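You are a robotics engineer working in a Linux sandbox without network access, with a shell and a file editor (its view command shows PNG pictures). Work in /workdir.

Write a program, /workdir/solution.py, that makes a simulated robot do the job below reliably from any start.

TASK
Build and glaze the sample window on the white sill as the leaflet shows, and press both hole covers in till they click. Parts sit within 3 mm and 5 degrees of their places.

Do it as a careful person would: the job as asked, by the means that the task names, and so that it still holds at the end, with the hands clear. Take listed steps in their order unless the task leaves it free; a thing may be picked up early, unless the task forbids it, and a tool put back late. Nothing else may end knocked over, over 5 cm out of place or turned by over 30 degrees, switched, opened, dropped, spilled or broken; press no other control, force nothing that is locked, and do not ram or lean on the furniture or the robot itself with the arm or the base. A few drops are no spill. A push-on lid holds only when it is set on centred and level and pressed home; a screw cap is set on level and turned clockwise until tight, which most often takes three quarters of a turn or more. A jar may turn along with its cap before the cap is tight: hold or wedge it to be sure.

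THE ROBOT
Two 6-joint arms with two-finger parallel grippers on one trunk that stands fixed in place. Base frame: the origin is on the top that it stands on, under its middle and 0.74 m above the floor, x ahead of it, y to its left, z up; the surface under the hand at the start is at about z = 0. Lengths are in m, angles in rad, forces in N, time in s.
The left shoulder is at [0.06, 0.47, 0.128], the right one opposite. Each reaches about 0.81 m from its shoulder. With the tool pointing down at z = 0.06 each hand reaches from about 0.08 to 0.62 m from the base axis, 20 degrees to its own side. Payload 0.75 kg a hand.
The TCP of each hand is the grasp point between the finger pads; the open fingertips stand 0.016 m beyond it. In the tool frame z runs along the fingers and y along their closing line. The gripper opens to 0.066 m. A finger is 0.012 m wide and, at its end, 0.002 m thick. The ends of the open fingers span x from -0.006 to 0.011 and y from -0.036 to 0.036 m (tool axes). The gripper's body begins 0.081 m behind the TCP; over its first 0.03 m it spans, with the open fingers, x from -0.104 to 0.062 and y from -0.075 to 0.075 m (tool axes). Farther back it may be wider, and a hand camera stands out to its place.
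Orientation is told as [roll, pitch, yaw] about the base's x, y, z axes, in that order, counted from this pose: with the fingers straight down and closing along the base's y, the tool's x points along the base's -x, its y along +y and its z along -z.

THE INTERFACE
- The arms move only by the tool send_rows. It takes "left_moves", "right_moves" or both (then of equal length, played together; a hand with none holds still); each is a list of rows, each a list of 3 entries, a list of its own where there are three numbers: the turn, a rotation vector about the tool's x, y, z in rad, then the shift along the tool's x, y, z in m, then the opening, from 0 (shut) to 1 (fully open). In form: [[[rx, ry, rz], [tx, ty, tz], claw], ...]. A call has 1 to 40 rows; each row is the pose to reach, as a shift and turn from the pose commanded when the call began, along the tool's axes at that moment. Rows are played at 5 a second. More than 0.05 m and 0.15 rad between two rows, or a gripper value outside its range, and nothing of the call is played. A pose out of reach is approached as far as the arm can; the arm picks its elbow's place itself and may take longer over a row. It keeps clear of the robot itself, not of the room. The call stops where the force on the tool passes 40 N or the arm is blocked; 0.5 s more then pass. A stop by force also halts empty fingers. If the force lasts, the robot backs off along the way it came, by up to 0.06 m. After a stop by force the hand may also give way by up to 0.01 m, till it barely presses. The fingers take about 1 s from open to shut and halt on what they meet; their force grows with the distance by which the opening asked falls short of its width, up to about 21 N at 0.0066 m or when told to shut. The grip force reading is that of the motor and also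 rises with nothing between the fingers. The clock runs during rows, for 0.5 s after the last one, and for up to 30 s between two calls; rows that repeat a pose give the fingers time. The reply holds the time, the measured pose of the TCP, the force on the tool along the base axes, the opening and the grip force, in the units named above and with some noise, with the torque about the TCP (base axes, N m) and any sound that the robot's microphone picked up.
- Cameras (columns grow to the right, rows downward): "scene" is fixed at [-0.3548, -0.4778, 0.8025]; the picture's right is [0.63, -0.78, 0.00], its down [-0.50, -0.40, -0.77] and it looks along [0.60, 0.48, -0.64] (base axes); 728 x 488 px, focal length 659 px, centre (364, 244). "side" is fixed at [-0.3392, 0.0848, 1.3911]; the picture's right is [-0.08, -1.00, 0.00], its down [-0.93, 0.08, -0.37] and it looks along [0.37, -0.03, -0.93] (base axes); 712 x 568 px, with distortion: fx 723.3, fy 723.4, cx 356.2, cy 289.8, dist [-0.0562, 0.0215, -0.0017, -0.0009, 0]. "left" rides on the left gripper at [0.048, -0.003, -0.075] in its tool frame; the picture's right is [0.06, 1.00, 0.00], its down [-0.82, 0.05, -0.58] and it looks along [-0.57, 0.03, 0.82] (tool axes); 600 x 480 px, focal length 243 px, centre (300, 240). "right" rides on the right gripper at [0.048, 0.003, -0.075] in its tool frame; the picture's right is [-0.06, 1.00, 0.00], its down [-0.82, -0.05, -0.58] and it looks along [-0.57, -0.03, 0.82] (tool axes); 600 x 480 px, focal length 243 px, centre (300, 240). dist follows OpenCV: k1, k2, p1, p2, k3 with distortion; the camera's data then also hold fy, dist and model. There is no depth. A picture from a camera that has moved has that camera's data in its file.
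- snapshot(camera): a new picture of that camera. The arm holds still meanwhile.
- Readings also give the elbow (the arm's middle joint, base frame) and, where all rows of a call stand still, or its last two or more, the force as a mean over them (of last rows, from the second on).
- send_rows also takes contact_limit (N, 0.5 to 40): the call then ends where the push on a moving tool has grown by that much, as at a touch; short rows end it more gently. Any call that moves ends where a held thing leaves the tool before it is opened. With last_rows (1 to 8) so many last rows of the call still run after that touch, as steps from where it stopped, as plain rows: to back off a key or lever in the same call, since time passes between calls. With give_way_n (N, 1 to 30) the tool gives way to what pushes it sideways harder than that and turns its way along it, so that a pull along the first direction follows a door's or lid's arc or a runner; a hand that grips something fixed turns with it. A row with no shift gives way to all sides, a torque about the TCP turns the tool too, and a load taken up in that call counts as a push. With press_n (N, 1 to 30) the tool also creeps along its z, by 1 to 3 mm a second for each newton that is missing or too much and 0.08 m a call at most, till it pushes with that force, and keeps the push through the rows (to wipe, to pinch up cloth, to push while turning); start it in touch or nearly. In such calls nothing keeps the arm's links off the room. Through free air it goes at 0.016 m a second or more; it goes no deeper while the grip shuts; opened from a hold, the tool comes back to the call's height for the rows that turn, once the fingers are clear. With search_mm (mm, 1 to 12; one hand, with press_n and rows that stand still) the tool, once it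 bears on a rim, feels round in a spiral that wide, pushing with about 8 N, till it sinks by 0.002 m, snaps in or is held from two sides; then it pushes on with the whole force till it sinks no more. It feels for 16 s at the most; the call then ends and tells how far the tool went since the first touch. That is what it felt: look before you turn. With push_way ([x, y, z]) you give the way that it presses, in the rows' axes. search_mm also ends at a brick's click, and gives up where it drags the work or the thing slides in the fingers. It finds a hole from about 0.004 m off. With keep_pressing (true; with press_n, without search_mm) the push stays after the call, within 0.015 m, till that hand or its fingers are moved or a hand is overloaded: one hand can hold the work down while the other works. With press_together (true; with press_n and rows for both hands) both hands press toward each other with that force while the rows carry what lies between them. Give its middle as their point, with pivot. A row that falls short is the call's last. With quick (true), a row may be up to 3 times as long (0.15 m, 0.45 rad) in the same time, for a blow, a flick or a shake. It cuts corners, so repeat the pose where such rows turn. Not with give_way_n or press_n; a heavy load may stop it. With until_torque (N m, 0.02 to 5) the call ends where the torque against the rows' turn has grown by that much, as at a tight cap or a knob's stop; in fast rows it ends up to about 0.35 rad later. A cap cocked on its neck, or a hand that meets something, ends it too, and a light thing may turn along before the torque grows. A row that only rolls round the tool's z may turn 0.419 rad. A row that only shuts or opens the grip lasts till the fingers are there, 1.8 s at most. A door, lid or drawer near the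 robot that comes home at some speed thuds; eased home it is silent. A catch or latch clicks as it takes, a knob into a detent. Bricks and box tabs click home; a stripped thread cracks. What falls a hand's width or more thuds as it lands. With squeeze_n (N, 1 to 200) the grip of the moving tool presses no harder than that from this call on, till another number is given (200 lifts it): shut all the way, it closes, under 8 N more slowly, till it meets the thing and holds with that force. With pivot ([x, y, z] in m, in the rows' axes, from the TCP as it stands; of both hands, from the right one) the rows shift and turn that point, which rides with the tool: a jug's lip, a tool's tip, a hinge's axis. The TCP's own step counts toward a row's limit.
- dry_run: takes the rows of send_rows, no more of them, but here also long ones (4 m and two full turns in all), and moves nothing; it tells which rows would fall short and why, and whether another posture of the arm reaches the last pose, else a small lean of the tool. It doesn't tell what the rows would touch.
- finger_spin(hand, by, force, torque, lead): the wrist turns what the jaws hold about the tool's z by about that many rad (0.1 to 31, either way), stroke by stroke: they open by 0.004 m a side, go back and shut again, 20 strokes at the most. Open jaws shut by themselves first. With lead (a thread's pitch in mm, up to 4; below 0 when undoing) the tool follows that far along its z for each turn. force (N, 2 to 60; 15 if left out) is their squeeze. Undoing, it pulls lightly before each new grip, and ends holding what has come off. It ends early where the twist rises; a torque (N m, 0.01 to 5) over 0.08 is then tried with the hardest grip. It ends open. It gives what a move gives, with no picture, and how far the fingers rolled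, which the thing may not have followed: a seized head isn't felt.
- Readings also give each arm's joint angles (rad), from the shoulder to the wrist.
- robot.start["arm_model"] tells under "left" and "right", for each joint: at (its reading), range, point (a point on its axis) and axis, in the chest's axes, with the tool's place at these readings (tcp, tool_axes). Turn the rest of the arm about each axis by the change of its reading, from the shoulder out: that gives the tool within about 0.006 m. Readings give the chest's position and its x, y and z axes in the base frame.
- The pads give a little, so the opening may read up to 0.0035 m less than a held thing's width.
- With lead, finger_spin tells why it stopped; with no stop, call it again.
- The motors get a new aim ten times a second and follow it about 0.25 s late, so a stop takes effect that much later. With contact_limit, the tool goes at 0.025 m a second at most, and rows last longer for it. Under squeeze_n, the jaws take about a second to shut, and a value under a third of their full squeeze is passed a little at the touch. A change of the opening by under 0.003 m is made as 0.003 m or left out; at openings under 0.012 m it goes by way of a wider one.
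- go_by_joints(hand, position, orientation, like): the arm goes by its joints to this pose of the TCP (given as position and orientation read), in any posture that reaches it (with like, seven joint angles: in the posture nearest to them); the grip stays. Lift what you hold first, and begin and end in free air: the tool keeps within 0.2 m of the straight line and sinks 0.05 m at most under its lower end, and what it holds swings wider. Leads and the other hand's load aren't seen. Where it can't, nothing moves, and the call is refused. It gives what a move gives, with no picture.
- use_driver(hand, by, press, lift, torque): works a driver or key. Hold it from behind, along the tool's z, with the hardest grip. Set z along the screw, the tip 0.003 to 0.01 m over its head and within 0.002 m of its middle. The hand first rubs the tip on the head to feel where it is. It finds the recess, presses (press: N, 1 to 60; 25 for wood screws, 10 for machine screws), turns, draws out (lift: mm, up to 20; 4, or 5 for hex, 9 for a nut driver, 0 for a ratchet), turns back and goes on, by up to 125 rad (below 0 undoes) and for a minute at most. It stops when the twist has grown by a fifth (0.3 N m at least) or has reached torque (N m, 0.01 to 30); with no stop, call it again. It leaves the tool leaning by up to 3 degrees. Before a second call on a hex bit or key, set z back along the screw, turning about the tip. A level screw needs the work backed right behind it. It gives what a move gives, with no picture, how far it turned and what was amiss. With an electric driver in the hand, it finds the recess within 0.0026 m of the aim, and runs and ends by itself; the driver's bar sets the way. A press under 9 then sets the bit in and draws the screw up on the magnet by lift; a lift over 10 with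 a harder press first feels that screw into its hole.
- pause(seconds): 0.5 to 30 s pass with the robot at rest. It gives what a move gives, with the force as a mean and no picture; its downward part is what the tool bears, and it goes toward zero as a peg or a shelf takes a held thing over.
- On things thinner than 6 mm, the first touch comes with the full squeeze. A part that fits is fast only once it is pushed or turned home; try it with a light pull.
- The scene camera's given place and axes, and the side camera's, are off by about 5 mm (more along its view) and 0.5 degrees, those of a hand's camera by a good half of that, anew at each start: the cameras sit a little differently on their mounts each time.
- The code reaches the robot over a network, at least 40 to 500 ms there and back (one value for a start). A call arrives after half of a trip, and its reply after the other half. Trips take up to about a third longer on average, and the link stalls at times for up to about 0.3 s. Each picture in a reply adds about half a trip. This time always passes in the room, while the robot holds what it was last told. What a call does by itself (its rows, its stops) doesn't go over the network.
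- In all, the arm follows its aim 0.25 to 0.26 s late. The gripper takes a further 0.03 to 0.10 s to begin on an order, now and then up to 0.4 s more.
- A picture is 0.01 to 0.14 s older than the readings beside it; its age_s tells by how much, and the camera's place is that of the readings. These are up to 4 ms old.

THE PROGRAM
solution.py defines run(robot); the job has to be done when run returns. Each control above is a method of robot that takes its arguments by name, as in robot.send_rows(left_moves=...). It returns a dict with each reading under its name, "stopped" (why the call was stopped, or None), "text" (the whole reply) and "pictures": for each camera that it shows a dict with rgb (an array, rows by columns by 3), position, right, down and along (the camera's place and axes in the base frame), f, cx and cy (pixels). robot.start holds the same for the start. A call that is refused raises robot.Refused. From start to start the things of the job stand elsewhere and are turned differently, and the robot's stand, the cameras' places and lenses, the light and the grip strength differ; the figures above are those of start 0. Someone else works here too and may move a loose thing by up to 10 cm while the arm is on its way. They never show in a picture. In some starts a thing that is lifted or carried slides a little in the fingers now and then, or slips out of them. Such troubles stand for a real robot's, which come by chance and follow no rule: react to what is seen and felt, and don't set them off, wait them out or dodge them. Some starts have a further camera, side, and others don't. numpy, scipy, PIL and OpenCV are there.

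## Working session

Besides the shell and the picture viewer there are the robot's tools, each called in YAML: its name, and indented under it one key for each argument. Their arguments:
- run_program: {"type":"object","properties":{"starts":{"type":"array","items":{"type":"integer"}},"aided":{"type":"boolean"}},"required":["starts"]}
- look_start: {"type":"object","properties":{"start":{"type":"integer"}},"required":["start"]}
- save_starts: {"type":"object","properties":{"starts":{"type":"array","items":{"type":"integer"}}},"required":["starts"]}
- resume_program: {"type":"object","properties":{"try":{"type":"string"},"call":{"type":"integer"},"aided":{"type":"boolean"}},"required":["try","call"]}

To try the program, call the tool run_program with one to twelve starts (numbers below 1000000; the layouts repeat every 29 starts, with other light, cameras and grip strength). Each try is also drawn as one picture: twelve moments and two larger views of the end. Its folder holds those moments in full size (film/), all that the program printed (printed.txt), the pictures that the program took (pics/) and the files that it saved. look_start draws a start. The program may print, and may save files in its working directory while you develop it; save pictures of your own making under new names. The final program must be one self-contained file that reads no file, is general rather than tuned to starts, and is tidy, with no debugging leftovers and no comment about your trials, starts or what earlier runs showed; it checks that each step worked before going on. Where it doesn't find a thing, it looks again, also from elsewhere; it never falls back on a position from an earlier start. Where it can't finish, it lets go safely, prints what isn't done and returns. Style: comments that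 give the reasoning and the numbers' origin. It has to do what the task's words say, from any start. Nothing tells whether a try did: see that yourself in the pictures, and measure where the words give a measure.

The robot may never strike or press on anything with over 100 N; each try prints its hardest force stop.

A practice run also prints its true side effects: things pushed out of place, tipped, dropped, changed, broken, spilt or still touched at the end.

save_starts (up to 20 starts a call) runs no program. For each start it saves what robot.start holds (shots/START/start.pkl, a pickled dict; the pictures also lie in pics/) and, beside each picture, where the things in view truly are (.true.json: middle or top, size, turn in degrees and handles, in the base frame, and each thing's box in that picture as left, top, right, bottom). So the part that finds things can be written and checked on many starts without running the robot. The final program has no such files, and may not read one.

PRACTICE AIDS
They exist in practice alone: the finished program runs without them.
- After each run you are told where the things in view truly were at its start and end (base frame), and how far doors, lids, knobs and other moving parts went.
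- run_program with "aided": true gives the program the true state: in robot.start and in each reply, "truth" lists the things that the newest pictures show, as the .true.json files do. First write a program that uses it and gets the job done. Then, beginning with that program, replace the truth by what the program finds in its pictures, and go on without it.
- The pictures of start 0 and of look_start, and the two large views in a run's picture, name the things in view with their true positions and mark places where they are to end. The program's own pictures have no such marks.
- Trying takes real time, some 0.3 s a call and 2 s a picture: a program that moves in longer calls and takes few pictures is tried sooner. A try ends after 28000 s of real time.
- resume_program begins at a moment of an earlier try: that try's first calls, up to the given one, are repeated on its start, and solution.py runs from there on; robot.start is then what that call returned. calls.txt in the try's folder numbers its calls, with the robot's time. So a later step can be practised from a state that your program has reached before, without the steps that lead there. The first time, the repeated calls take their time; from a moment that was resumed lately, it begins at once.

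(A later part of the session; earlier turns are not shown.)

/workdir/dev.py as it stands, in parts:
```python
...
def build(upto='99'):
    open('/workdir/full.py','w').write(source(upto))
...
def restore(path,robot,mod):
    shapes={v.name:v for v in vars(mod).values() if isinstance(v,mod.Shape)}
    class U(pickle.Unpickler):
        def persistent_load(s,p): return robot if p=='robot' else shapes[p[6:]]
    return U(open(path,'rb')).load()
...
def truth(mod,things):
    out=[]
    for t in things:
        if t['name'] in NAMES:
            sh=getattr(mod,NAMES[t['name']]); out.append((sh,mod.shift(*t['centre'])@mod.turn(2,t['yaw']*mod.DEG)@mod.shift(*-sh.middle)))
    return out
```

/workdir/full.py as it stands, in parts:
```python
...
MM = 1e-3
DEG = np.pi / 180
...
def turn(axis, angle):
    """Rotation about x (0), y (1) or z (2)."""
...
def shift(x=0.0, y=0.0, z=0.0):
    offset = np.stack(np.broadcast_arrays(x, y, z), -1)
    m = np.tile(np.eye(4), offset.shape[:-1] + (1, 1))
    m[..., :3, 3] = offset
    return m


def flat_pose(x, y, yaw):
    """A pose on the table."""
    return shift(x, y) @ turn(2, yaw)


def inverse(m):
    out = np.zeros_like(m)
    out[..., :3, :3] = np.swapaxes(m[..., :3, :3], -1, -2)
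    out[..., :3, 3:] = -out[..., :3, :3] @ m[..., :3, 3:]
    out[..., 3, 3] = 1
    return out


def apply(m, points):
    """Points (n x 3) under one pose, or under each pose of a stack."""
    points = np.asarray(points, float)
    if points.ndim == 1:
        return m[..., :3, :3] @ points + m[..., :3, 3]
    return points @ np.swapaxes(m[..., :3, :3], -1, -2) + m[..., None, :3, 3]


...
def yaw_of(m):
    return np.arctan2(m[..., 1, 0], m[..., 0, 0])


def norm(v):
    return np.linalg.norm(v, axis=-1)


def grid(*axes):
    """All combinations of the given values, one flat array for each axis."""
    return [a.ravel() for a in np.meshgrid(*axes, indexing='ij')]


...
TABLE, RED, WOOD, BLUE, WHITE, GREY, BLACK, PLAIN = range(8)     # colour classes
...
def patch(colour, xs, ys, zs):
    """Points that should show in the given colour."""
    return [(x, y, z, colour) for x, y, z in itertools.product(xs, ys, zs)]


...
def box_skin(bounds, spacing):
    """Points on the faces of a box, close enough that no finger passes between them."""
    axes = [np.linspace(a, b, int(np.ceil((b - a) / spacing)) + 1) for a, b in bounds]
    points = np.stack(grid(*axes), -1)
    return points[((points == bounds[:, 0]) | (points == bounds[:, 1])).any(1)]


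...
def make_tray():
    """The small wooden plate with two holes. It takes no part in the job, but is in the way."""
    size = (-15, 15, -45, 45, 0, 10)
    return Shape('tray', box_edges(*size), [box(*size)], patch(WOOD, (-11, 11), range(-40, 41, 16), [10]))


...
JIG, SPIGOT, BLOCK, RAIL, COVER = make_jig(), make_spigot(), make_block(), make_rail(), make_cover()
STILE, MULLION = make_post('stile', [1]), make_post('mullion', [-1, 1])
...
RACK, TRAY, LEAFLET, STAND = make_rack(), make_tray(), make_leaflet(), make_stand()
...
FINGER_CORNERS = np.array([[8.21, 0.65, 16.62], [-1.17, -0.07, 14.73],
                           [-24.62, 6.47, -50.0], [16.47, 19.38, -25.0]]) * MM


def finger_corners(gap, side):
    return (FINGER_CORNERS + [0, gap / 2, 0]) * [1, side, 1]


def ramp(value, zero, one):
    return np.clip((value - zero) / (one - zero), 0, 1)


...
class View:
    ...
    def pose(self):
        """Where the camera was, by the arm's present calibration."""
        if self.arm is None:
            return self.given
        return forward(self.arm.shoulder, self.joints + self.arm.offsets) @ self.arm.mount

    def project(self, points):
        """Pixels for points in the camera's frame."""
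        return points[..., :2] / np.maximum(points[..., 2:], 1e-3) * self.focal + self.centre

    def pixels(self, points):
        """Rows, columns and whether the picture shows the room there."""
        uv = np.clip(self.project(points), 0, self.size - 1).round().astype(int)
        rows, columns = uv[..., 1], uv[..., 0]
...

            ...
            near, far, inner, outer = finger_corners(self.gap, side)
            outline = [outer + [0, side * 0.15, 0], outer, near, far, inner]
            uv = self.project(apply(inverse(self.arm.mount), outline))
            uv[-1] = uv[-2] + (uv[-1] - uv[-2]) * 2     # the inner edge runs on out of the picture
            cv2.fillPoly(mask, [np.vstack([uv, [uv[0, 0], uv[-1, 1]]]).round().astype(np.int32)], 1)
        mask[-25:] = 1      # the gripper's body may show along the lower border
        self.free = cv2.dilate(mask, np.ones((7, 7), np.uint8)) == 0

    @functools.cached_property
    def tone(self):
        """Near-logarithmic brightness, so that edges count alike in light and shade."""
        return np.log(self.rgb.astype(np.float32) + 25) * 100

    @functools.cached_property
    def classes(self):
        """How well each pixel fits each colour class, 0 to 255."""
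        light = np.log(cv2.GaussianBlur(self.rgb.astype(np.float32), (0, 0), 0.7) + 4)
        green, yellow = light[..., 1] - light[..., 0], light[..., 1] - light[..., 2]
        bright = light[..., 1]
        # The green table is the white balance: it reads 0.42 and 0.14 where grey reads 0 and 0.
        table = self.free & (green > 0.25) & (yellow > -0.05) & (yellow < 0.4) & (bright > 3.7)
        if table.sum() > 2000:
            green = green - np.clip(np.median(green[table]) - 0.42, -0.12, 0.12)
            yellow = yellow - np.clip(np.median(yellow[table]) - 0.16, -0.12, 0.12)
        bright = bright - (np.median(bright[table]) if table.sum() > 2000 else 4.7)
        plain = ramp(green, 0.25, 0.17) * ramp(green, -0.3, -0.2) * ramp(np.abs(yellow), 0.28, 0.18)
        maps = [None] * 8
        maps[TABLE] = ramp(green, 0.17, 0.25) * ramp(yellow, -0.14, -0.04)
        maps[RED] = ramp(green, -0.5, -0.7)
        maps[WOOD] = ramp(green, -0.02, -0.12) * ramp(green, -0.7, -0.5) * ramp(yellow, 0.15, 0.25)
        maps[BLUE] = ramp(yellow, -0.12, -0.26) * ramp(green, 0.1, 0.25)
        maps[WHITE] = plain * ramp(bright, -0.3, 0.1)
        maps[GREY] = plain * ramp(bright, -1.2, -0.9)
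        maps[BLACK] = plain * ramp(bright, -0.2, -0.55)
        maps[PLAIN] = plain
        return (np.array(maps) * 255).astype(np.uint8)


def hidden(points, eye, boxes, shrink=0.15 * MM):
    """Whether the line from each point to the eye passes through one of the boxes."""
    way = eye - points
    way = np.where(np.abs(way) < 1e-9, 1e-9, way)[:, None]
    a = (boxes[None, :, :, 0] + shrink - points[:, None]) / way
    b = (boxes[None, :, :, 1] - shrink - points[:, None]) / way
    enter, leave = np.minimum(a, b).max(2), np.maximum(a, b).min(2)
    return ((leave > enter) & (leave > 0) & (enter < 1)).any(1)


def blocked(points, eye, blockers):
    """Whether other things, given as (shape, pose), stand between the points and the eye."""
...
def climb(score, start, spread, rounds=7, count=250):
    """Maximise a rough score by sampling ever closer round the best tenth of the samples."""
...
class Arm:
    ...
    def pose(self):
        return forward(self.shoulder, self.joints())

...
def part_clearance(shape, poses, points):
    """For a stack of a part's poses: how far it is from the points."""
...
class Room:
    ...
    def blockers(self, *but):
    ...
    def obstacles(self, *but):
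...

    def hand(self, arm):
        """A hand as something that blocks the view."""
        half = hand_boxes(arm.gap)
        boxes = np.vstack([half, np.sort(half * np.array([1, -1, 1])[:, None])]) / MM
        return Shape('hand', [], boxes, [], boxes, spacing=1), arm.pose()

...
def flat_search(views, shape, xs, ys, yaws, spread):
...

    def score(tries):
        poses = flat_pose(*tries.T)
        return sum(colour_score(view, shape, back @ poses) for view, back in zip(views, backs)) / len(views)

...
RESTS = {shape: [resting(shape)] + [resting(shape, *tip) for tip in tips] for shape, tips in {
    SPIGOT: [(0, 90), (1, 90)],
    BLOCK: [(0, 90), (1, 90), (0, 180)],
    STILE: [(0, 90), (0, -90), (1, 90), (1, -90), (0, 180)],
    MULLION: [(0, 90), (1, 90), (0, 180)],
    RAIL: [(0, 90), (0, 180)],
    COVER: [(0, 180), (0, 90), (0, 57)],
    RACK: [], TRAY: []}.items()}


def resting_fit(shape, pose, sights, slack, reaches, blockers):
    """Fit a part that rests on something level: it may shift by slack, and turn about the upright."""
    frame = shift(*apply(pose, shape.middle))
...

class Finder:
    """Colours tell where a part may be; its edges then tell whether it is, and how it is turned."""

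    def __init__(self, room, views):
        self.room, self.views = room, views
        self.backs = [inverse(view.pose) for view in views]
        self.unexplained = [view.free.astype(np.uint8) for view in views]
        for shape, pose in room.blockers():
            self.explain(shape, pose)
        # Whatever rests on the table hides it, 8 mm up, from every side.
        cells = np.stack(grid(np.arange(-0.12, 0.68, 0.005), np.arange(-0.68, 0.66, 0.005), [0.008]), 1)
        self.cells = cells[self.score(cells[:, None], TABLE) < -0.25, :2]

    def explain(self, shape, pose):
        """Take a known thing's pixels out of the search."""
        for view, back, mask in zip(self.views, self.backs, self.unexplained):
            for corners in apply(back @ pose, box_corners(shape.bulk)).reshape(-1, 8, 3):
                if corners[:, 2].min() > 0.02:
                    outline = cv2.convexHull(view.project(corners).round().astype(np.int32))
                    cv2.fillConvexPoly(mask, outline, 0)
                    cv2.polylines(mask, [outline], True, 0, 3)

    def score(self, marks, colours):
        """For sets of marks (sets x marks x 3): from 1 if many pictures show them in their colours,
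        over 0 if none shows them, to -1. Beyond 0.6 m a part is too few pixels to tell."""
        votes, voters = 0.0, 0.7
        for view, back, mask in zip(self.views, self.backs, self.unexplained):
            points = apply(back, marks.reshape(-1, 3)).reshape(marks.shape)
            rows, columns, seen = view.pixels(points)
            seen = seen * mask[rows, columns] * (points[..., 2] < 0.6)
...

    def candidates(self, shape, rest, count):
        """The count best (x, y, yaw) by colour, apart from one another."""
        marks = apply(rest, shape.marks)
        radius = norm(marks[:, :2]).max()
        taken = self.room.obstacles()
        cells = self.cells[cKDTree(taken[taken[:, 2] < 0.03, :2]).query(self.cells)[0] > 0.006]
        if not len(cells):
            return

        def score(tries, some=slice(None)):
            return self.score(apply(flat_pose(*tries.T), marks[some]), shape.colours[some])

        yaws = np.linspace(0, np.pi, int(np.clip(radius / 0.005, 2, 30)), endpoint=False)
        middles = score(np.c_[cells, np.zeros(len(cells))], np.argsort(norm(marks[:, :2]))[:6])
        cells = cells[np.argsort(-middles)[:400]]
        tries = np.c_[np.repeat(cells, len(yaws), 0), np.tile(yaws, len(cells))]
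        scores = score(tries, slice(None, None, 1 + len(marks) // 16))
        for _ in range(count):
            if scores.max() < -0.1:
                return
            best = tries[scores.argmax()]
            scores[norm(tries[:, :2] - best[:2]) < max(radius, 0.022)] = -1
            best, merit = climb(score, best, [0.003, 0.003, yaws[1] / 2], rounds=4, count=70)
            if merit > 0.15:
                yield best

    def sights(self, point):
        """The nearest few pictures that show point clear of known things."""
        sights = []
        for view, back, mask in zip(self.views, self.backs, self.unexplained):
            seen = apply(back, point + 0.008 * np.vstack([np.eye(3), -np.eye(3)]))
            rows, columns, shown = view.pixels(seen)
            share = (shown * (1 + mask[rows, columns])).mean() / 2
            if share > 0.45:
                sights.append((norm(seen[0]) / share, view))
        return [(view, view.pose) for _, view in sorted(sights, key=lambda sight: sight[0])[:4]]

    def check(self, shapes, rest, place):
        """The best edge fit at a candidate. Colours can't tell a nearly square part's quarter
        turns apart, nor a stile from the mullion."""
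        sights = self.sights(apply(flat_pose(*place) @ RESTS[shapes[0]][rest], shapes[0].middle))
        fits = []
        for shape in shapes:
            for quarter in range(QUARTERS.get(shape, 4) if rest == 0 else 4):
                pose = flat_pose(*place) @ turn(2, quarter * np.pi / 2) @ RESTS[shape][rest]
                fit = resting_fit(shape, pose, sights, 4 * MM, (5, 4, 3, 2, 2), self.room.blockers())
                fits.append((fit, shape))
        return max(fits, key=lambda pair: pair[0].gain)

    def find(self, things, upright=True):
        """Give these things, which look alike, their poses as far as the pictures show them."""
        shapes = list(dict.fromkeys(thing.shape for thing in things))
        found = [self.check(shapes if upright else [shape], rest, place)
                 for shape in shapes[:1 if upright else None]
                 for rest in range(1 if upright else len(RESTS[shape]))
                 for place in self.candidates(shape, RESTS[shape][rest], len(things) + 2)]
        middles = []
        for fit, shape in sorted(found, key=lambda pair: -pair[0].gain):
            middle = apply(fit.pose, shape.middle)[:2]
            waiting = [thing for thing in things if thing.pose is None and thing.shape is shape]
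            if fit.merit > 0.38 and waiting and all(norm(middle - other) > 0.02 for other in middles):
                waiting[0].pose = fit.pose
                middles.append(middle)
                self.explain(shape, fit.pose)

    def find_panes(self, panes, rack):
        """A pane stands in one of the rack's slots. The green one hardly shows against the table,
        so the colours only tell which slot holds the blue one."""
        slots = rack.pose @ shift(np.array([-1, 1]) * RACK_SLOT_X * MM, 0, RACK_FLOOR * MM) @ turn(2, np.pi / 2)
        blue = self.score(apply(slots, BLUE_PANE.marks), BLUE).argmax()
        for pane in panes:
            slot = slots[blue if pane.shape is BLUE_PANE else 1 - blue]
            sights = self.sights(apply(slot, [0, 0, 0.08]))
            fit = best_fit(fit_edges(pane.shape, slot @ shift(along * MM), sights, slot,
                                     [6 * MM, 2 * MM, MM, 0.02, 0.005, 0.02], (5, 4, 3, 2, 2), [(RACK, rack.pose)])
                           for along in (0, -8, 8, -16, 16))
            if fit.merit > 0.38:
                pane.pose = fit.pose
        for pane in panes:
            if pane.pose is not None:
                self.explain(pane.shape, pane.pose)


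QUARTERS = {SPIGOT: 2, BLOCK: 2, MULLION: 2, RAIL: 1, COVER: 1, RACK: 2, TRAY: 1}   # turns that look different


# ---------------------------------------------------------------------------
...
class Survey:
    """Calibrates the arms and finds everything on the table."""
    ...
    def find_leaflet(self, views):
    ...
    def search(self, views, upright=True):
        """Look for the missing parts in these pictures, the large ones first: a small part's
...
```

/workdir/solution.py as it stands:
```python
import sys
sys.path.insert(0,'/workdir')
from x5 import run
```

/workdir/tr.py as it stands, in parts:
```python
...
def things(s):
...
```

View /workdir/v/map.png

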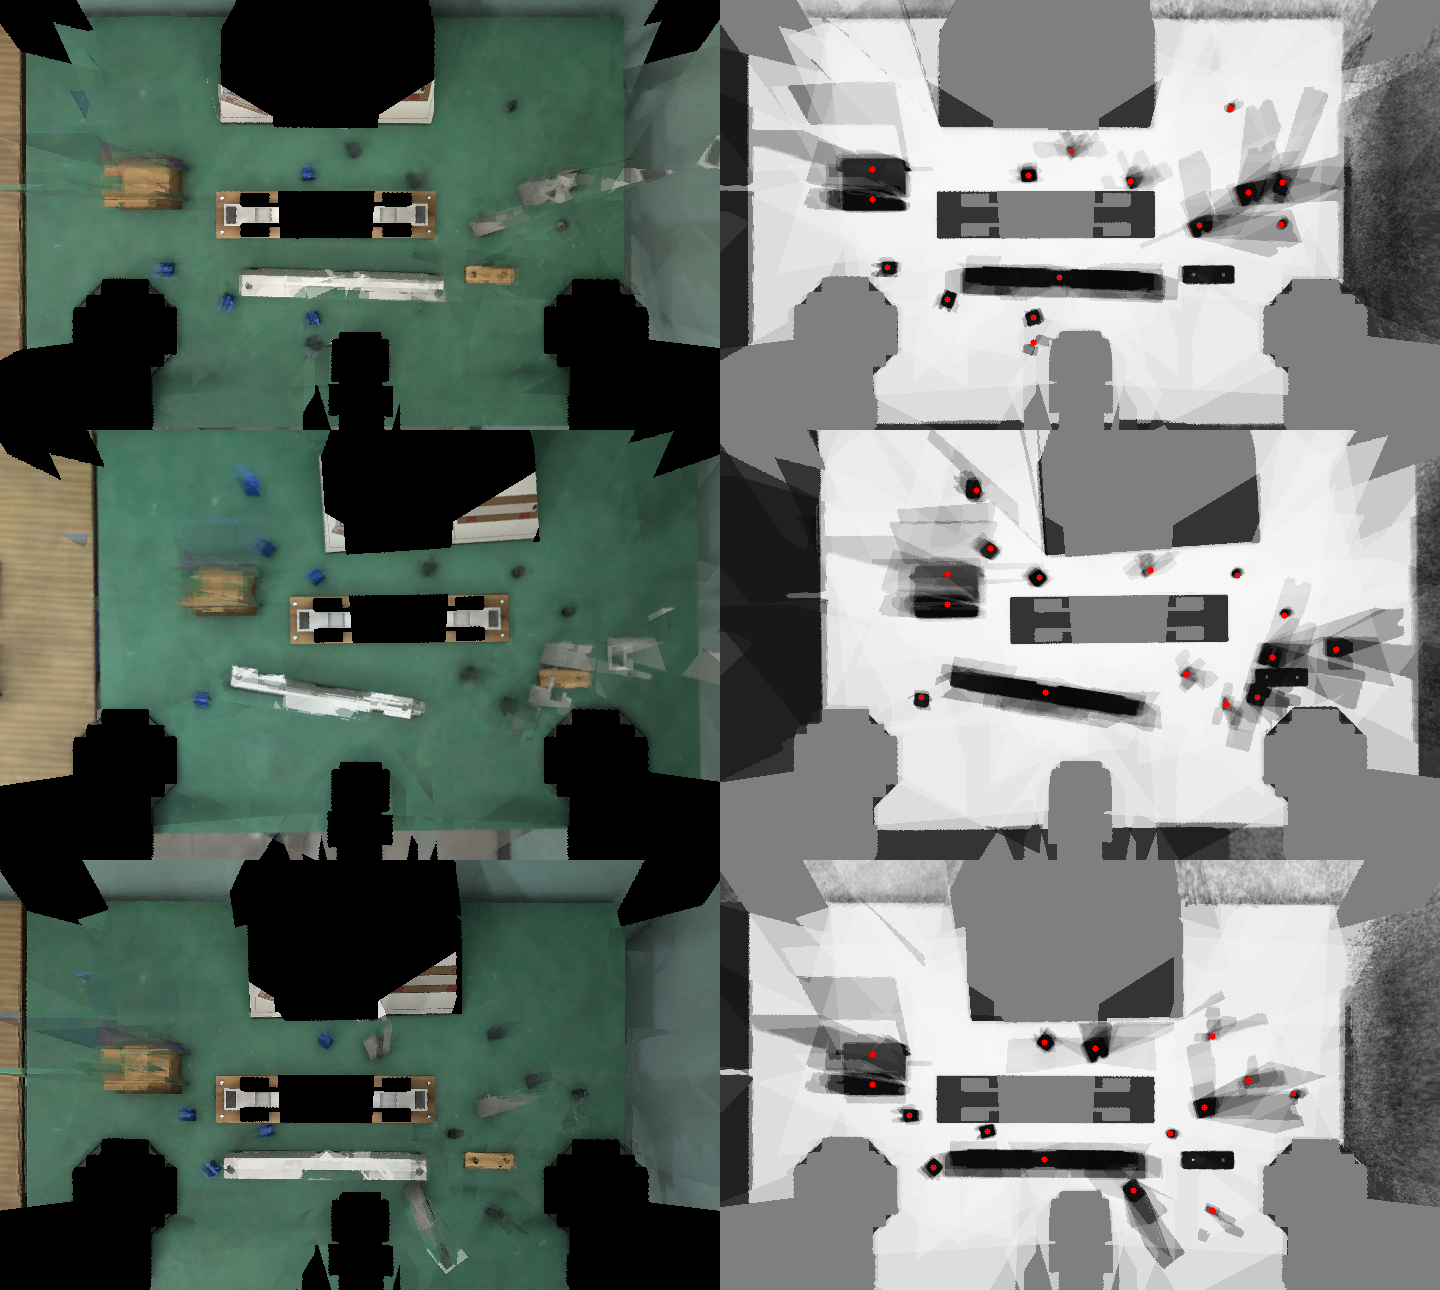

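```bash
cd /workdir; cat > g3.py <<'E'
import dev; dev.build()
import full,tr,sys,time
from full import *
rows=[]
for f in sys.argv[2:]:
    k=int(f.split('start')[1]); o=dev.restore(f'runs/{f}/survey.pkl',None,full)
    for sh,p in dev.truth(full,tr.things(k%29)):
        if sh is not getattr(full,sys.argv[1]): continue
        c=apply(p,sh.middle); L=[]
        for v in o.views:
            q=apply(inverse(v.pose),c); r,cc,seen=v.pixels(q)
            if seen and q[2]<.6: 
                h=int(.045/q[2]*v.focal); M=np.array([[45/h,0,45-cc*45/h],[0,45/h,45-r*45/h]]); L.append((q[2],cv2.warpAffine(v.rgb[...,::-1],M,(90,90),flags=cv2.INTER_CUBIC)))
        L=[x[1] for x in sorted(L,key=lambda x:x[0])[:7]]; L+= [np.zeros((90,90,3),np.uint8)]*(7-len(L)); rows.append(np.hstack(L))
if len(rows)%2: rows.append(rows[0]*0)
cv2.imwrite('v/crop.png',np.hstack([np.vstack(rows[:len(rows)//2]),np.vstack(rows[len(rows)//2:])]))
E
timeout 500 python g3.py SPIGOT 008_start0 008_start12 008_start27 008_start1 008_start9 008_start20 2>&1 | tail -3
```

```text
(no output)
```

View /workdir/v/crop.png

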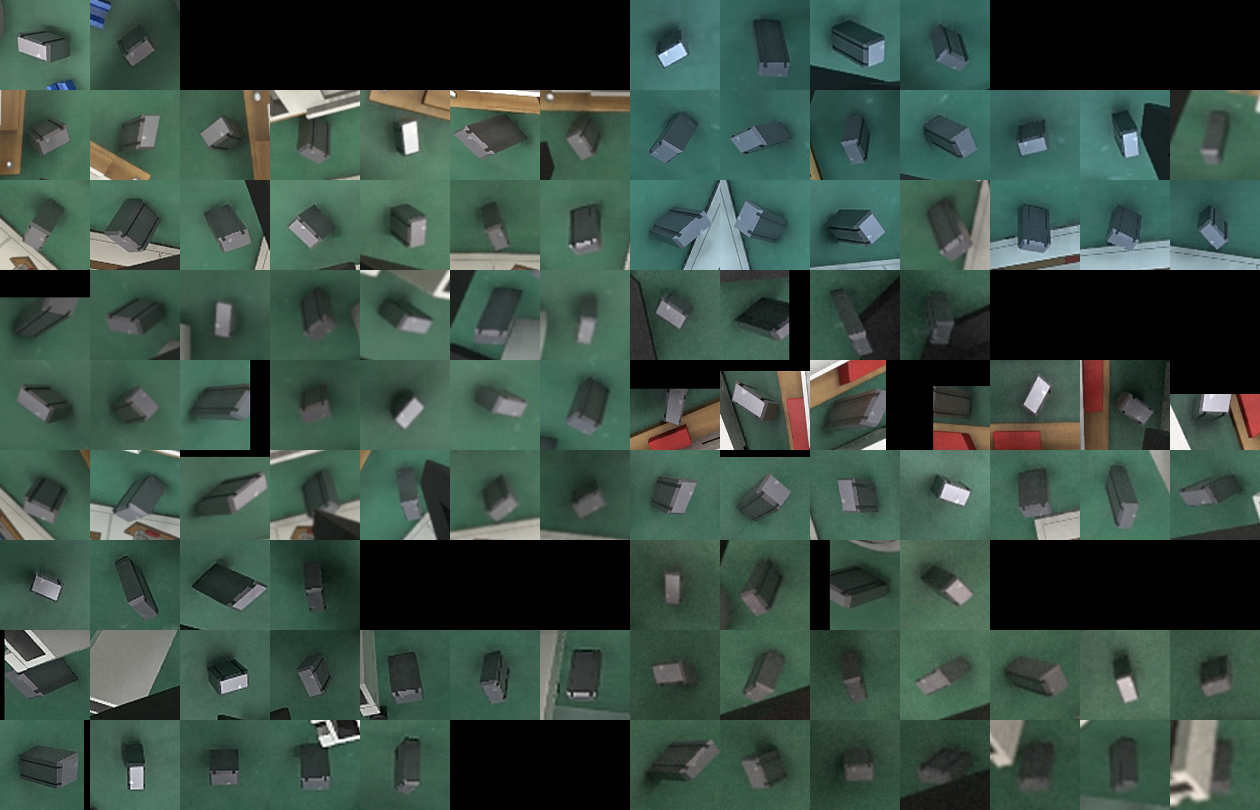

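```bash
cd /workdir; cat > g4.py <<'E'
import dev; dev.build()
import full,tr,sys,time
from full import *
def feats(v):
    light = np.log(cv2.GaussianBlur(v.rgb.astype(np.float32), (0, 0), 0.7) + 4)
    g,y,b=light[...,1]-light[...,0],light[...,1]-light[...,2],light[...,1]
    return g,y,b
for f in sys.argv[1:]:
  k=int(f.split('start')[1]); o=dev.restore(f'runs/{f}/survey.pkl',None,full); T=dev.truth(full,tr.things(k%29)); B=T+[(JIG,o.jig.pose),(STAND,np.eye(4))]
  for side in('left','right'):
    D={}
    for v in o.views:
        if v.arm.side!=side: continue
        F=np.stack(feats(v),-1); eye=v.pose[:3,3]
        def samp(P,but=None):
            q=apply(inverse(v.pose),P); r,c,seen=v.pixels(q); seen&=(q[:,2]<.5)&~blocked(P,eye,[x for x in B if x[1] is not but]); return F[r[seen],c[seen]]
        P=np.stack(grid(np.arange(0,.45,.01),np.arange(-.5,.5,.01),[0]),1); t=samp(P)
        if len(t)<50: continue
        m=np.median(t,0); D.setdefault('abs',[]).append(m[None]); D.setdefault('table',[]).append(t-m)
        for sh,p in T:
            if sh is SPIGOT:
                D.setdefault('sp top',[]).append(samp(apply(p,np.array([[0,-.006,.046],[0,.006,.046]])),p)-m)
                if norm((eye-p[:3,3])[:2])>.7*eye[2]: D.setdefault('sp side',[]).append(samp(apply(p,np.array([[0,0,.006],[0,0,.015]])),p)-m)
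            if sh is COVER: D.setdefault('cover',[]).append(samp(apply(p,np.array([[0,0,.014],[.003,0,.014]])),p)-m)
            if sh is RAIL: D.setdefault('rail',[]).append(samp(apply(p,np.array([[x,0,.037] for x in(-.15,-.05,.05,.15)])),p)-m)
            if sh in(STILE,MULLION): D.setdefault('post',[]).append(samp(apply(p,np.array([[0,0,z] for z in(.01,.03,.05)])),p)-m)
            if sh is BLOCK: D.setdefault('block',[]).append(samp(apply(p,np.array([[0,0,.008]])),p)-m)
    print(k,side)
    for n,L in D.items():
        A=np.vstack(L)
        if len(A)>2 and (n in('abs','table','sp side','sp top','cover','post')): print('   %-8s'%n,*['%5.2f %5.2f %5.2f |'%tuple(np.percentile(A[:,i],[8,50,92])) for i in range(3)])
E
timeout 500 python g4.py 008_start1 008_start20 008_start27 008_start12 2>&1 | tail -70
```

```text
1 left
   abs       0.35  0.37  0.40 |  0.18  0.18  0.19 |  4.67  4.73  4.81 |
   table    -0.09  0.00  0.06 | -0.02  0.00  0.03 | -0.24  0.00  0.10 |
   cover    -0.41 -0.38 -0.35 | -0.21 -0.21 -0.19 | -0.54 -0.45 -0.33 |
   sp top   -0.42 -0.40 -0.38 | -0.22 -0.22 -0.21 | -0.00  0.02  0.07 |
   sp side  -0.36 -0.32 -0.28 | -0.18 -0.17 -0.16 | -0.52 -0.44 -0.38 |
   post     -0.42 -0.38 -0.32 | -0.15 -0.13 -0.10 |  0.07  0.19  0.37 |
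1 right
   abs       0.54  0.56  0.61 |  0.06  0.08  0.09 |  4.63  4.72  4.80 |
   table    -0.08  0.00  0.06 | -0.02  0.00  0.02 | -0.24  0.00  0.13 |
   cover    -0.42 -0.40 -0.37 | -0.21 -0.20 -0.19 | -0.56 -0.43 -0.04 |
   sp top   -0.45 -0.42 -0.40 | -0.23 -0.22 -0.20 | -0.05  0.13  0.46 |
   sp side  -0.33 -0.27 -0.05 | -0.18 -0.15 -0.08 | -0.81 -0.55 -0.38 |
   post     -0.43 -0.34 -0.29 | -0.15 -0.12 -0.08 | -0.73  0.14  0.39 |
20 left
   abs       0.35  0.37  0.40 |  0.21  0.21  0.22 |  4.61  4.77  4.80 |
   table    -0.08  0.00  0.05 | -0.02  0.00  0.02 | -0.18  0.00  0.11 |
   cover    -0.44 -0.38 -0.35 | -0.23 -0.21 -0.18 | -0.61 -0.49 -0.45 |
   sp top   -0.40 -0.40 -0.36 | -0.23 -0.23 -0.20 | -0.08  0.00  0.02 |
   sp side  -0.34 -0.24 -0.17 | -0.17 -0.12 -0.09 | -1.05 -0.56 -0.34 |
20 right
   abs       0.30  0.34  0.38 |  0.21  0.22  0.23 |  4.48  4.61  4.74 |
   table    -0.07  0.00  0.06 | -0.03  0.00  0.03 | -0.24  0.00  0.17 |
   cover    -0.40 -0.38 -0.36 | -0.23 -0.20 -0.19 | -0.72 -0.38 -0.16 |
   sp top   -0.41 -0.38 -0.31 | -0.23 -0.22 -0.19 | -0.10  0.04  0.36 |
   sp side  -0.34 -0.25 -0.14 | -0.17 -0.13 -0.09 | -0.76 -0.56 -0.32 |
   post     -0.41 -0.35 -0.13 | -0.15 -0.12 -0.06 | -1.56  0.19  0.46 |
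27 left
   abs       0.35  0.38  0.41 |  0.18  0.19  0.20 |  4.67  4.70  4.76 |
   table    -0.36  0.00  0.06 | -0.04  0.00  0.02 | -0.27  0.00  0.14 |
   cover    -0.38 -0.38 -0.38 | -0.22 -0.21 -0.20 | -0.69 -0.68 -0.67 |
   post     -0.43 -0.41 -0.40 | -0.15 -0.14 -0.13 |  0.14  0.28  0.39 |
27 right
   abs       0.38  0.42  0.44 |  0.16  0.18  0.19 |  4.52  4.61  4.64 |
   table    -0.13  0.00  0.06 | -0.04  0.00  0.02 | -0.32  0.00  0.15 |
   cover    -0.42 -0.40 -0.35 | -0.22 -0.21 -0.19 | -0.94 -0.59 -0.11 |
   sp top   -0.41 -0.39 -0.36 | -0.23 -0.22 -0.21 | -0.10  0.05  0.56 |
   sp side  -0.31 -0.22 -0.10 | -0.17 -0.14 -0.09 | -0.86 -0.59 -0.42 |
   post     -0.43 -0.40 -0.31 | -0.14 -0.12 -0.09 | -1.80  0.10  0.31 |
12 left
   abs       0.40  0.42  0.46 |  0.15  0.16  0.17 |  4.76  4.84  4.91 |
   table    -0.09  0.00  0.06 | -0.02  0.00  0.02 | -0.25  0.00  0.11 |
   cover    -0.35 -0.27 -0.15 | -0.19 -0.16 -0.09 | -0.72 -0.63 -0.43 |
   sp top   -0.42 -0.40 -0.36 | -0.22 -0.22 -0.20 | -0.03  0.06  0.13 |
   sp side  -0.33 -0.28 -0.23 | -0.16 -0.14 -0.08 | -0.61 -0.46 -0.34 |
   post     -0.41 -0.41 -0.39 | -0.14 -0.13 -0.13 |  0.13  0.28  0.33 |
12 right
   abs       0.36  0.39  0.43 |  0.18  0.19  0.21 |  4.56  4.69  4.75 |
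   table    -0.07  0.00  0.06 | -0.02  0.00  0.02 | -0.25  0.00  0.14 |
   cover    -0.40 -0.36 -0.21 | -0.21 -0.19 -0.13 | -0.67 -0.55 -0.21 |
   sp top   -0.44 -0.39 -0.37 | -0.23 -0.22 -0.20 | -0.17  0.16  0.41 |
   post     -0.42 -0.38 -0.22 | -0.14 -0.12 -0.04 | -1.03  0.15  0.32 |
   sp side  -0.24 -0.20 -0.05 | -0.14 -0.10 -0.06 | -0.89 -0.68 -0.54 |
```

```bash
cd /workdir; cp -r src old/src_0950; python - <<'E'
import re
p='src/30_vision.py'; s=open(p).read()
a=s.index("    @functools.cached_property\n    def classes"); b=s.index("def hidden(")
s=s[:a]+'''    @functools.cached_property
    def classes(self):
        """How well each pixel fits each colour class, 0 to 255.

        Colours are log ratios to the green table, which takes out the camera's cast: neutral
        grey then reads -0.40 (green over red) and -0.21 (green over blue), and the table
        scatters by a fifth of that."""
        light = np.log(cv2.GaussianBlur(self.rgb.astype(np.float32), (0, 0), 0.7) + 4)
        colour = np.stack([light[..., 1] - light[..., 0], light[..., 1] - light[..., 2], light[..., 1]], -1)
        rows, columns, seen = self.pixels(apply(inverse(self.pose), TABLE_POINTS))
        samples = colour[rows[seen], columns[seen]]
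        samples = samples[(np.abs(samples - TABLE_COLOUR) < [0.22, 0.2, 1.0]).all(1)]
        table = np.median(samples, 0) if len(samples) > 25 else TABLE_COLOUR
        green, yellow, bright = np.moveaxis(colour - table.astype(np.float32), -1, 0)
        greyness = -(0.40 * green + 0.21 * yellow) / 0.204
        tint = 0.886 * yellow - 0.465 * green       # across that line: toward red, or below 0 toward blue
        plain = ramp(greyness, 0.25, 0.45) * ramp(greyness, 1.6, 1.3) * ramp(np.abs(tint - 0.03), 0.2, 0.13)
        maps = [None] * 8
        maps[TABLE] = ramp(greyness, 0.4, 0.22) * ramp(np.abs(tint), 0.16, 0.1)
        maps[RED] = ramp(green, -0.9, -1.1)
        maps[WOOD] = ramp(green, -0.42, -0.52) * ramp(green, -1.1, -0.9) * ramp(yellow, -0.02, 0.08)
        maps[BLUE] = ramp(yellow, -0.3, -0.44) * ramp(green, -0.32, -0.17)
        maps[WHITE] = plain * ramp(bright, -0.3, 0.1)
        maps[GREY] = plain * ramp(bright, -1.3, -1.0)
        maps[BLACK] = plain * ramp(bright, 0.0, -0.3)
        maps[PLAIN] = plain
        return (np.array(maps) * 255).astype(np.uint8)


'''+s[b:]
s=s.replace('''def finger_corners(gap''','''TABLE_POINTS = np.stack(grid(np.arange(-0.05, 0.6, 0.015), np.arange(-0.5, 0.55, 0.015), [0]), 1)
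TABLE_COLOUR = np.array([0.42, 0.17, 4.7])      # its log ratios and brightness without a cast


def finger_corners(gap''').replace("-25.0]]) * MM\n\n\nTABLE_P","-25.0]]) * MM\nTABLE_P")
open(p,'w').write(s)

p='src/65_find.py'; s=open(p).read()
a=s.index("        # Whatever rests on the table"); b=s.index("    def score(")
s=s[:a]+'''        # Whatever rests on the table hides it, 8 mm up, from every side.
        xs, ys = np.arange(-0.12, 0.72, 0.005), np.arange(-0.72, 0.72, 0.005)
        cells = np.stack(grid(xs, ys, [0.008]), 1)
        table = self.score(cells[:, None], TABLE).reshape(len(xs), len(ys))
        # Lines of cells that show mostly something else lie beyond the table's edges.
        inside = np.outer(*[np.abs(table).sum(axis) + 1.4 * table.sum(axis) >= 0 for axis in (1, 0)])
        self.cells = cells[(inside & (table < -0.15)).ravel(), :2]

    def explain(self, shape, pose):
        """Take a known thing's pixels out of the search."""
        for bounds in shape.bulk:
            points = apply(pose, box_skin(bounds, 0.04))
            for view, back, mask in zip(self.views, self.backs, self.unexplained):
                seen = apply(back, points)
                if seen[:, 2].max() > 0.02:
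                    outline = cv2.convexHull(view.project(seen[seen[:, 2] > 0.02]).round().astype(np.int32))
                    cv2.fillConvexPoly(mask, outline, 0)
                    cv2.polylines(mask, [outline], True, 0, 3)

'''+s[b:]
a=s.index("    def candidates("); b=s.index("    def sights(")
s=s[:a]+'''    def candidates(self, shape, rest, count):
        """Up to count (x, y, yaw) whose colours fit, the best first and apart from one another."""
        marks = apply(rest, shape.marks)
        radius = norm(marks[:, :2]).max()
        taken = self.room.obstacles()
        cells = self.cells[cKDTree(taken[taken[:, 2] < 0.03, :2]).query(self.cells)[0] > 0.009]
        for arm in self.room.arms:
            cells = cells[norm(cells - arm.shoulder[:2]) > FOOT_RADIUS]
        if radius > 0.04:
            cells = cells[(np.round(cells / 0.005) % 2 == 0).all(1)]

        def score(tries, some=slice(None)):
            return self.score(apply(flat_pose(*tries.T), marks[some]), shape.colours[some])

        yaws = np.linspace(0, np.pi, int(np.clip(radius / 0.005, 2, 30)), endpoint=False)
        tries = np.c_[np.repeat(cells, len(yaws), 0), np.tile(yaws, len(cells))]
        some = np.random.default_rng(0).permutation(len(marks))[:14]
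        scores = np.concatenate([score(part, some) for part in np.array_split(tries, len(tries) // 3000 + 1)])
        for _ in range(4 * count):
            if count == 0 or not (scores > -0.1).any():
                return
            best = tries[scores.argmax()]
            scores[norm(tries[:, :2] - best[:2]) < np.clip(radius, 0.018, 0.04)] = -1
            # Parts found since the first scoring may have explained this candidate away.
            best, merit = climb(score, best, [0.003, 0.003, yaws[1] / 2], rounds=4, count=60)
            if merit > 0.1:
                count -= 1
                yield best

'''+s[b:]
a=s.index("    def check("); b=s.index("    def find_panes(")
s=s[:a]+'''    def find(self, things, upright=True):
        """Give these things, which look alike, their poses as far as the pictures show them.
        A clear fit is taken at once; a faint one only if no better one turns up."""
        shapes = list(dict.fromkeys(thing.shape for thing in things))
        kinds = [(shapes, 0)] if upright else [([s], rest) for s in shapes for rest in range(1, len(RESTS[s]))]
        faint = []

        def accept(fits):
            waiting = [thing for thing in things if thing.pose is None]
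            thing = max(waiting, key=lambda t: fits[t.shape].gain if t.shape in fits else -np.inf)
            fit = fits.get(thing.shape)
            if fit and fit.merit > FAINT_FIT and self.room.is_free(thing.shape, fit.pose):
                thing.pose = fit.pose
                self.explain(thing.shape, fit.pose)
            return all(thing.pose is not None for thing in things)

        for alike, rest in kinds:
            for place in self.candidates(alike[0], RESTS[alike[0]][rest], 2 * len(things) + 4):
                sights = self.sights(apply(flat_pose(*place) @ RESTS[alike[0]][rest], alike[0].middle))
                fits = {shape: turned_fit(shape, flat_pose(*place) @ RESTS[shape][rest], sights, self.room.blockers())
                        for shape in alike}
                if not upright or max(fit.merit for fit in fits.values()) < CLEAR_FIT:
                    faint.append(fits)
                elif accept(fits):
                    return
        for fits in sorted(faint, key=lambda some: -max(fit.gain for fit in some.values())):
            if accept(fits):
                return

'''+s[b:]
s=s[:s.index("\n\nQUARTERS =")]
s=s.replace('''class Finder:''','''def turned_fit(shape, pose, sights, blockers, reaches=(5, 4, 3, 2, 2)):
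    """The best fit of the part's quarter turns, which its colours can't tell apart."""
    middle = shift(*apply(pose, shape.middle))
    quarters = QUARTERS.get(shape, 4) if pose[2, 2] > 0.9 else 4
    poses = middle @ turn(2, np.arange(quarters) * np.pi / 2) @ inverse(middle) @ pose
    return max((resting_fit(shape, start, sights, 4 * MM, reaches, blockers) for start in poses),
               key=lambda fit: fit.gain)


class Finder:''').replace('''    RACK: [], TRAY: []}.items()}
''','''    RACK: [], TRAY: []}.items()}
QUARTERS = {SPIGOT: 2, BLOCK: 2, MULLION: 2, RAIL: 1, COVER: 1, RACK: 2, TRAY: 1}   # upright turns that differ
CLEAR_FIT, FAINT_FIT = 0.56, 0.42   # a true fit finds 0.55 to 0.9 of its edges, a false one about 0.35
FOOT_RADIUS = 0.115
''')
open(p,'w').write(s)
p='src/50_room.py'; s=open(p).read()
s=s.replace('''    def hand(self, arm):''','''    def is_free(self, shape, pose):
        """Whether a part could be there without sticking in something known."""
        return part_clearance(shape, pose[None], self.obstacles())[0] > -4 * MM and not any(
            other is shape and norm(apply(at, shape.middle) - apply(pose, shape.middle)) < 0.012
            for other, at in self.blockers())

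    def hand(self, arm):''')
open(p,'w').write(s)
p='src/20_shapes.py'; s=open(p).read()
s=s.replace("size = (-15, 15, -45, 45, 0, 10)","size = (-16, 16, -50, 50, 0, 8)")
s=s.replace("patch(WOOD, (-11, 11), range(-40, 41, 16), [10])","patch(WOOD, (-12, 12), range(-45, 46, 18), [8])")
open(p,'w').write(s)
E
cat > g1.py <<'E'
# detection on saved surveys
import dev; dev.build()
import full,tr,sys,time,glob
from full import *
def compare(s,k,T=None):
    T=T or dev.truth(full,tr.things(k%29)); out=[]; bad=0; D=[]
    for t in s.parts:
        if t.pose is None: out.append(t.shape.name[:5]+' MISSING'); bad+=1; continue
        c=[p for sh,p in T if sh is t.shape]
        if not c: out.append(t.shape.name[:5]+' ?'); continue
        p=min(c,key=lambda p:norm(p[:2,3]-t.pose[:2,3])); d=(apply(t.pose,t.shape.middle)-apply(p,t.shape.middle))*1e3; per=360 if t.shape is STILE else 180
        y=0 if t.shape is COVER else ((yaw_of(t.pose)-yaw_of(p))/DEG+per/2)%per-per/2
        w=norm(d)>8 or abs(y)>8; bad+=w; D.append(d)
        if w or norm(d)>4: out.append('%s %.0f,%.0f/%.0f%s'%(t.shape.name[:3],*d[:2],y,'!!' if w else ''))
    return bad,' '.join(out),'med',np.median(D,0).round(1)
if __name__=='__main__':
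  tf=full.turned_fit
  def c(shape,pose,*a,**k):
    r=tf(shape,pose,*a,**k)
    if V: print('   ',shape.name,(apply(r.pose,shape.middle)[:2]*1e3).round(),'sup %.2f found %.0f gain %.0f'%(r.support,r.found,r.gain))
    return r
  full.turned_fit=c; V='-v' in sys.argv
  for f in [a for a in sys.argv[1:] if a!='-v']:
    k=int(f.split('start')[1]); o=dev.restore(f'runs/{f}/survey.pkl',None,full); room=o.room; room.things=room.things[:1]
    s=Survey(room); s.jig.pose=o.jig.pose; s.find_leaflet(o.views); t=time.time(); s.search(o.views)
    L=[t_ for t_ in tr.things(k%29) if t_['name']=='leaflet'][0]
    print(k,'%.0fs'%(time.time()-t),*compare(s,k),'leaf',((apply(s.leaflet.pose,[.0965,0,0])[:2]-L['centre'][:2])*1e3).round(),'tray',None if s.tray.pose is None else s.tray.pose[:2,3],flush=True)
E
timeout 550 python g1.py -v 008_start0 008_start12; timeout 300 python g1.py 008_start1 008_start9 008_start20 008_start27
```

```text
    rack [351. 414.] sup 0.74 found 291 gain 152
    tray [ 172. -256.] sup 0.86 found 172 gain 102
    head rail [163. -28.] sup 0.73 found 590 gain 307
    head rail [165.  40.] sup 0.87 found 587 gain 350
    stile [ 339. -334.] sup 0.61 found 240 gain 103
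    mullion [ 334. -336.] sup 0.70 found 329 gain 165
    stile [ 268. -240.] sup 0.84 found 401 gain 235
    mullion [ 264. -241.] sup 0.45 found 270 gain 60
    stile [ 347. -378.] sup 0.33 found 83 gain -5
    mullion [ 346. -377.] sup 0.30 found 81 gain -13
    stile [ 356. -404.] sup 0.71 found 193 gain 98
    mullion [ 353. -404.] sup 0.39 found 144 gain 16
    setting block [370. 104.] sup 0.89 found 275 gain 167
    setting block [186. 383.] sup 0.84 found 232 gain 135
    setting block [85. 93.] sup 0.80 found 194 gain 109
    setting block [121. 264.] sup 0.90 found 283 gain 173
    spigot [ 358. -103.] sup 0.74 found 242 gain 128
    spigot [34. 94.] sup 0.82 found 100 gain 57
    spigot [417.  16.] sup 0.77 found 208 gain 114
    hole cover [ 272. -404.] sup 0.73 found 60 gain 31
    hole cover [ 688. -230.] sup 0.32 found 43 gain -4
    hole cover [ 688. -225.] sup 0.32 found 43 gain -4
    hole cover [ 503. -299.] sup 0.79 found 74 gain 41
0 3s 0  med [ 0.5 -0.5  0.6] leaf [-2. -4.] tray [ 0.17 -0.26]
    rack [379. 518.] sup 0.12 found 37 gain -69
    rack [406. 250.] sup 0.17 found 68 gain -75
    tray [363. 281.] sup 0.38 found 122 gain 10
    tray [399. 226.] sup 0.28 found 81 gain -20
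    tray [363. 313.] sup 0.30 found 92 gain -15
    tray [414. 261.] sup 0.32 found 99 gain -9
    tray [ 226. -404.] sup 0.51 found 141 gain 43
    tray [364. 250.] sup 0.37 found 134 gain 8
    head rail [195.  69.] sup 0.88 found 710 gain 427
    stile [ 266. -381.] sup 0.50 found 253 gain 76
    mullion [ 270. -382.] sup 0.68 found 418 gain 202
    stile [ 287. -510.] sup 0.63 found 272 gain 122
    mullion [ 285. -512.] sup 0.41 found 235 gain 32
    stile [ 193. -355.] sup 0.40 found 191 gain 23
    mullion [ 194. -355.] sup 0.30 found 161 gain -25
    stile [ 525. -681.] sup 0.02 found 6 gain -105
    mullion [ 527. -679.] sup 0.01 found 6 gain -153
    stile [ 354. -681.] sup 0.02 found 7 gain -93
    mullion [ 353. -680.] sup 0.02 found 10 gain -133
    stile [ 545. -681.] sup 0.02 found 6 gain -91
    mullion [ 545. -681.] sup 0.02 found 7 gain -119
    stile [ -85. -231.] sup 0.10 found 8 gain -21
    mullion [ -83. -231.] sup 0.10 found 11 gain -29
    stile [ 591. -679.] sup 0.04 found 8 gain -70
    mullion [ 592. -679.] sup 0.02 found 8 gain -101
    stile [ 391. -683.] sup 0.03 found 7 gain -80
    mullion [ 390. -683.] sup 0.03 found 9 gain -119
    stile [ 324. -679.] sup 0.04 found 9 gain -68
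    mullion [ 318. -679.] sup 0.06 found 18 gain -84
    setting block [599. 214.] sup 0.75 found 106 gain 56
    setting block [181. 317.] sup 0.79 found 160 gain 89
    setting block [425.  87.] sup 0.27 found 96 gain -29
    setting block [480. 183.] sup 0.77 found 204 gain 111
    setting block [425.  85.] sup 0.80 found 280 gain 158
    spigot [ 185. -349.] sup 0.16 found 39 gain -44
    spigot [ 185. -349.] sup 0.16 found 38 gain -45
    spigot [ 188. -343.] sup 0.20 found 46 gain -36
    spigot [ 174. -292.] sup 0.56 found 163 gain 62
    spigot [ 440. -137.] sup 0.64 found 178 gain 81
    spigot [ 183. -362.] sup 0.19 found 44 gain -37
    spigot [ -84. -181.] sup 0.17 found 14 gain -14
    spigot [ -84. -218.] sup 0.17 found 13 gain -14
    spigot [ 235. -213.] sup 0.64 found 209 gain 95
    hole cover [ 355. -407.] sup 0.72 found 82 gain 42
    hole cover [ 434. -311.] sup 0.79 found 75 gain 42
12 5s 3 spi 2,4/1 set -1,6/-0 set -4,1/0 set -2,4/0 set -0,4/1 sti 6,3/-0 stile MISSING mul 5,2/0 green MISSING blue  MISSING hol 5,3/0 hol 5,3/0 med [2.6 2.9 0.2] leaf [-1.  2.] tray [ 0.23 -0.4 ]
1 5s 3 spi 4,-2/-9!! setti MISSING mulli MISSING med [ 1.6 -2.2  0.4] leaf [ 2. -1.] tray [ 0.22 -0.31]
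9 6s 1 spi -6,2/0 spi -6,2/-0 spi -5,3/1 set -6,2/0 set -5,2/-0 set -7,1/-0 set -5,2/-3 sti -6,2/-0 sti -6,2/1 mulli MISSING gre -6,2/-0 blu -6,1/-0 hea -5,2/-0 hol -6,1/0 hol -6,2/0 med [-5.7  1.7  1.1] leaf [-7. -1.] tray [ 0.16 -0.25]
20 5s 4 spigo MISSING spigo MISSING spigo MISSING set -3,2/-1 head  MISSING med [-1.   1.6  0.6] leaf [-64. -42.] tray [ 0.22 -0.3 ]
27 4s 3 spigo MISSING set -1,8/-0 sti 113,217/-82!! mul -285,-76/-80!! med [ 0.4 -0.1  0.7] leaf [-2. -3.] tray [ 0.12 -0.25]
```

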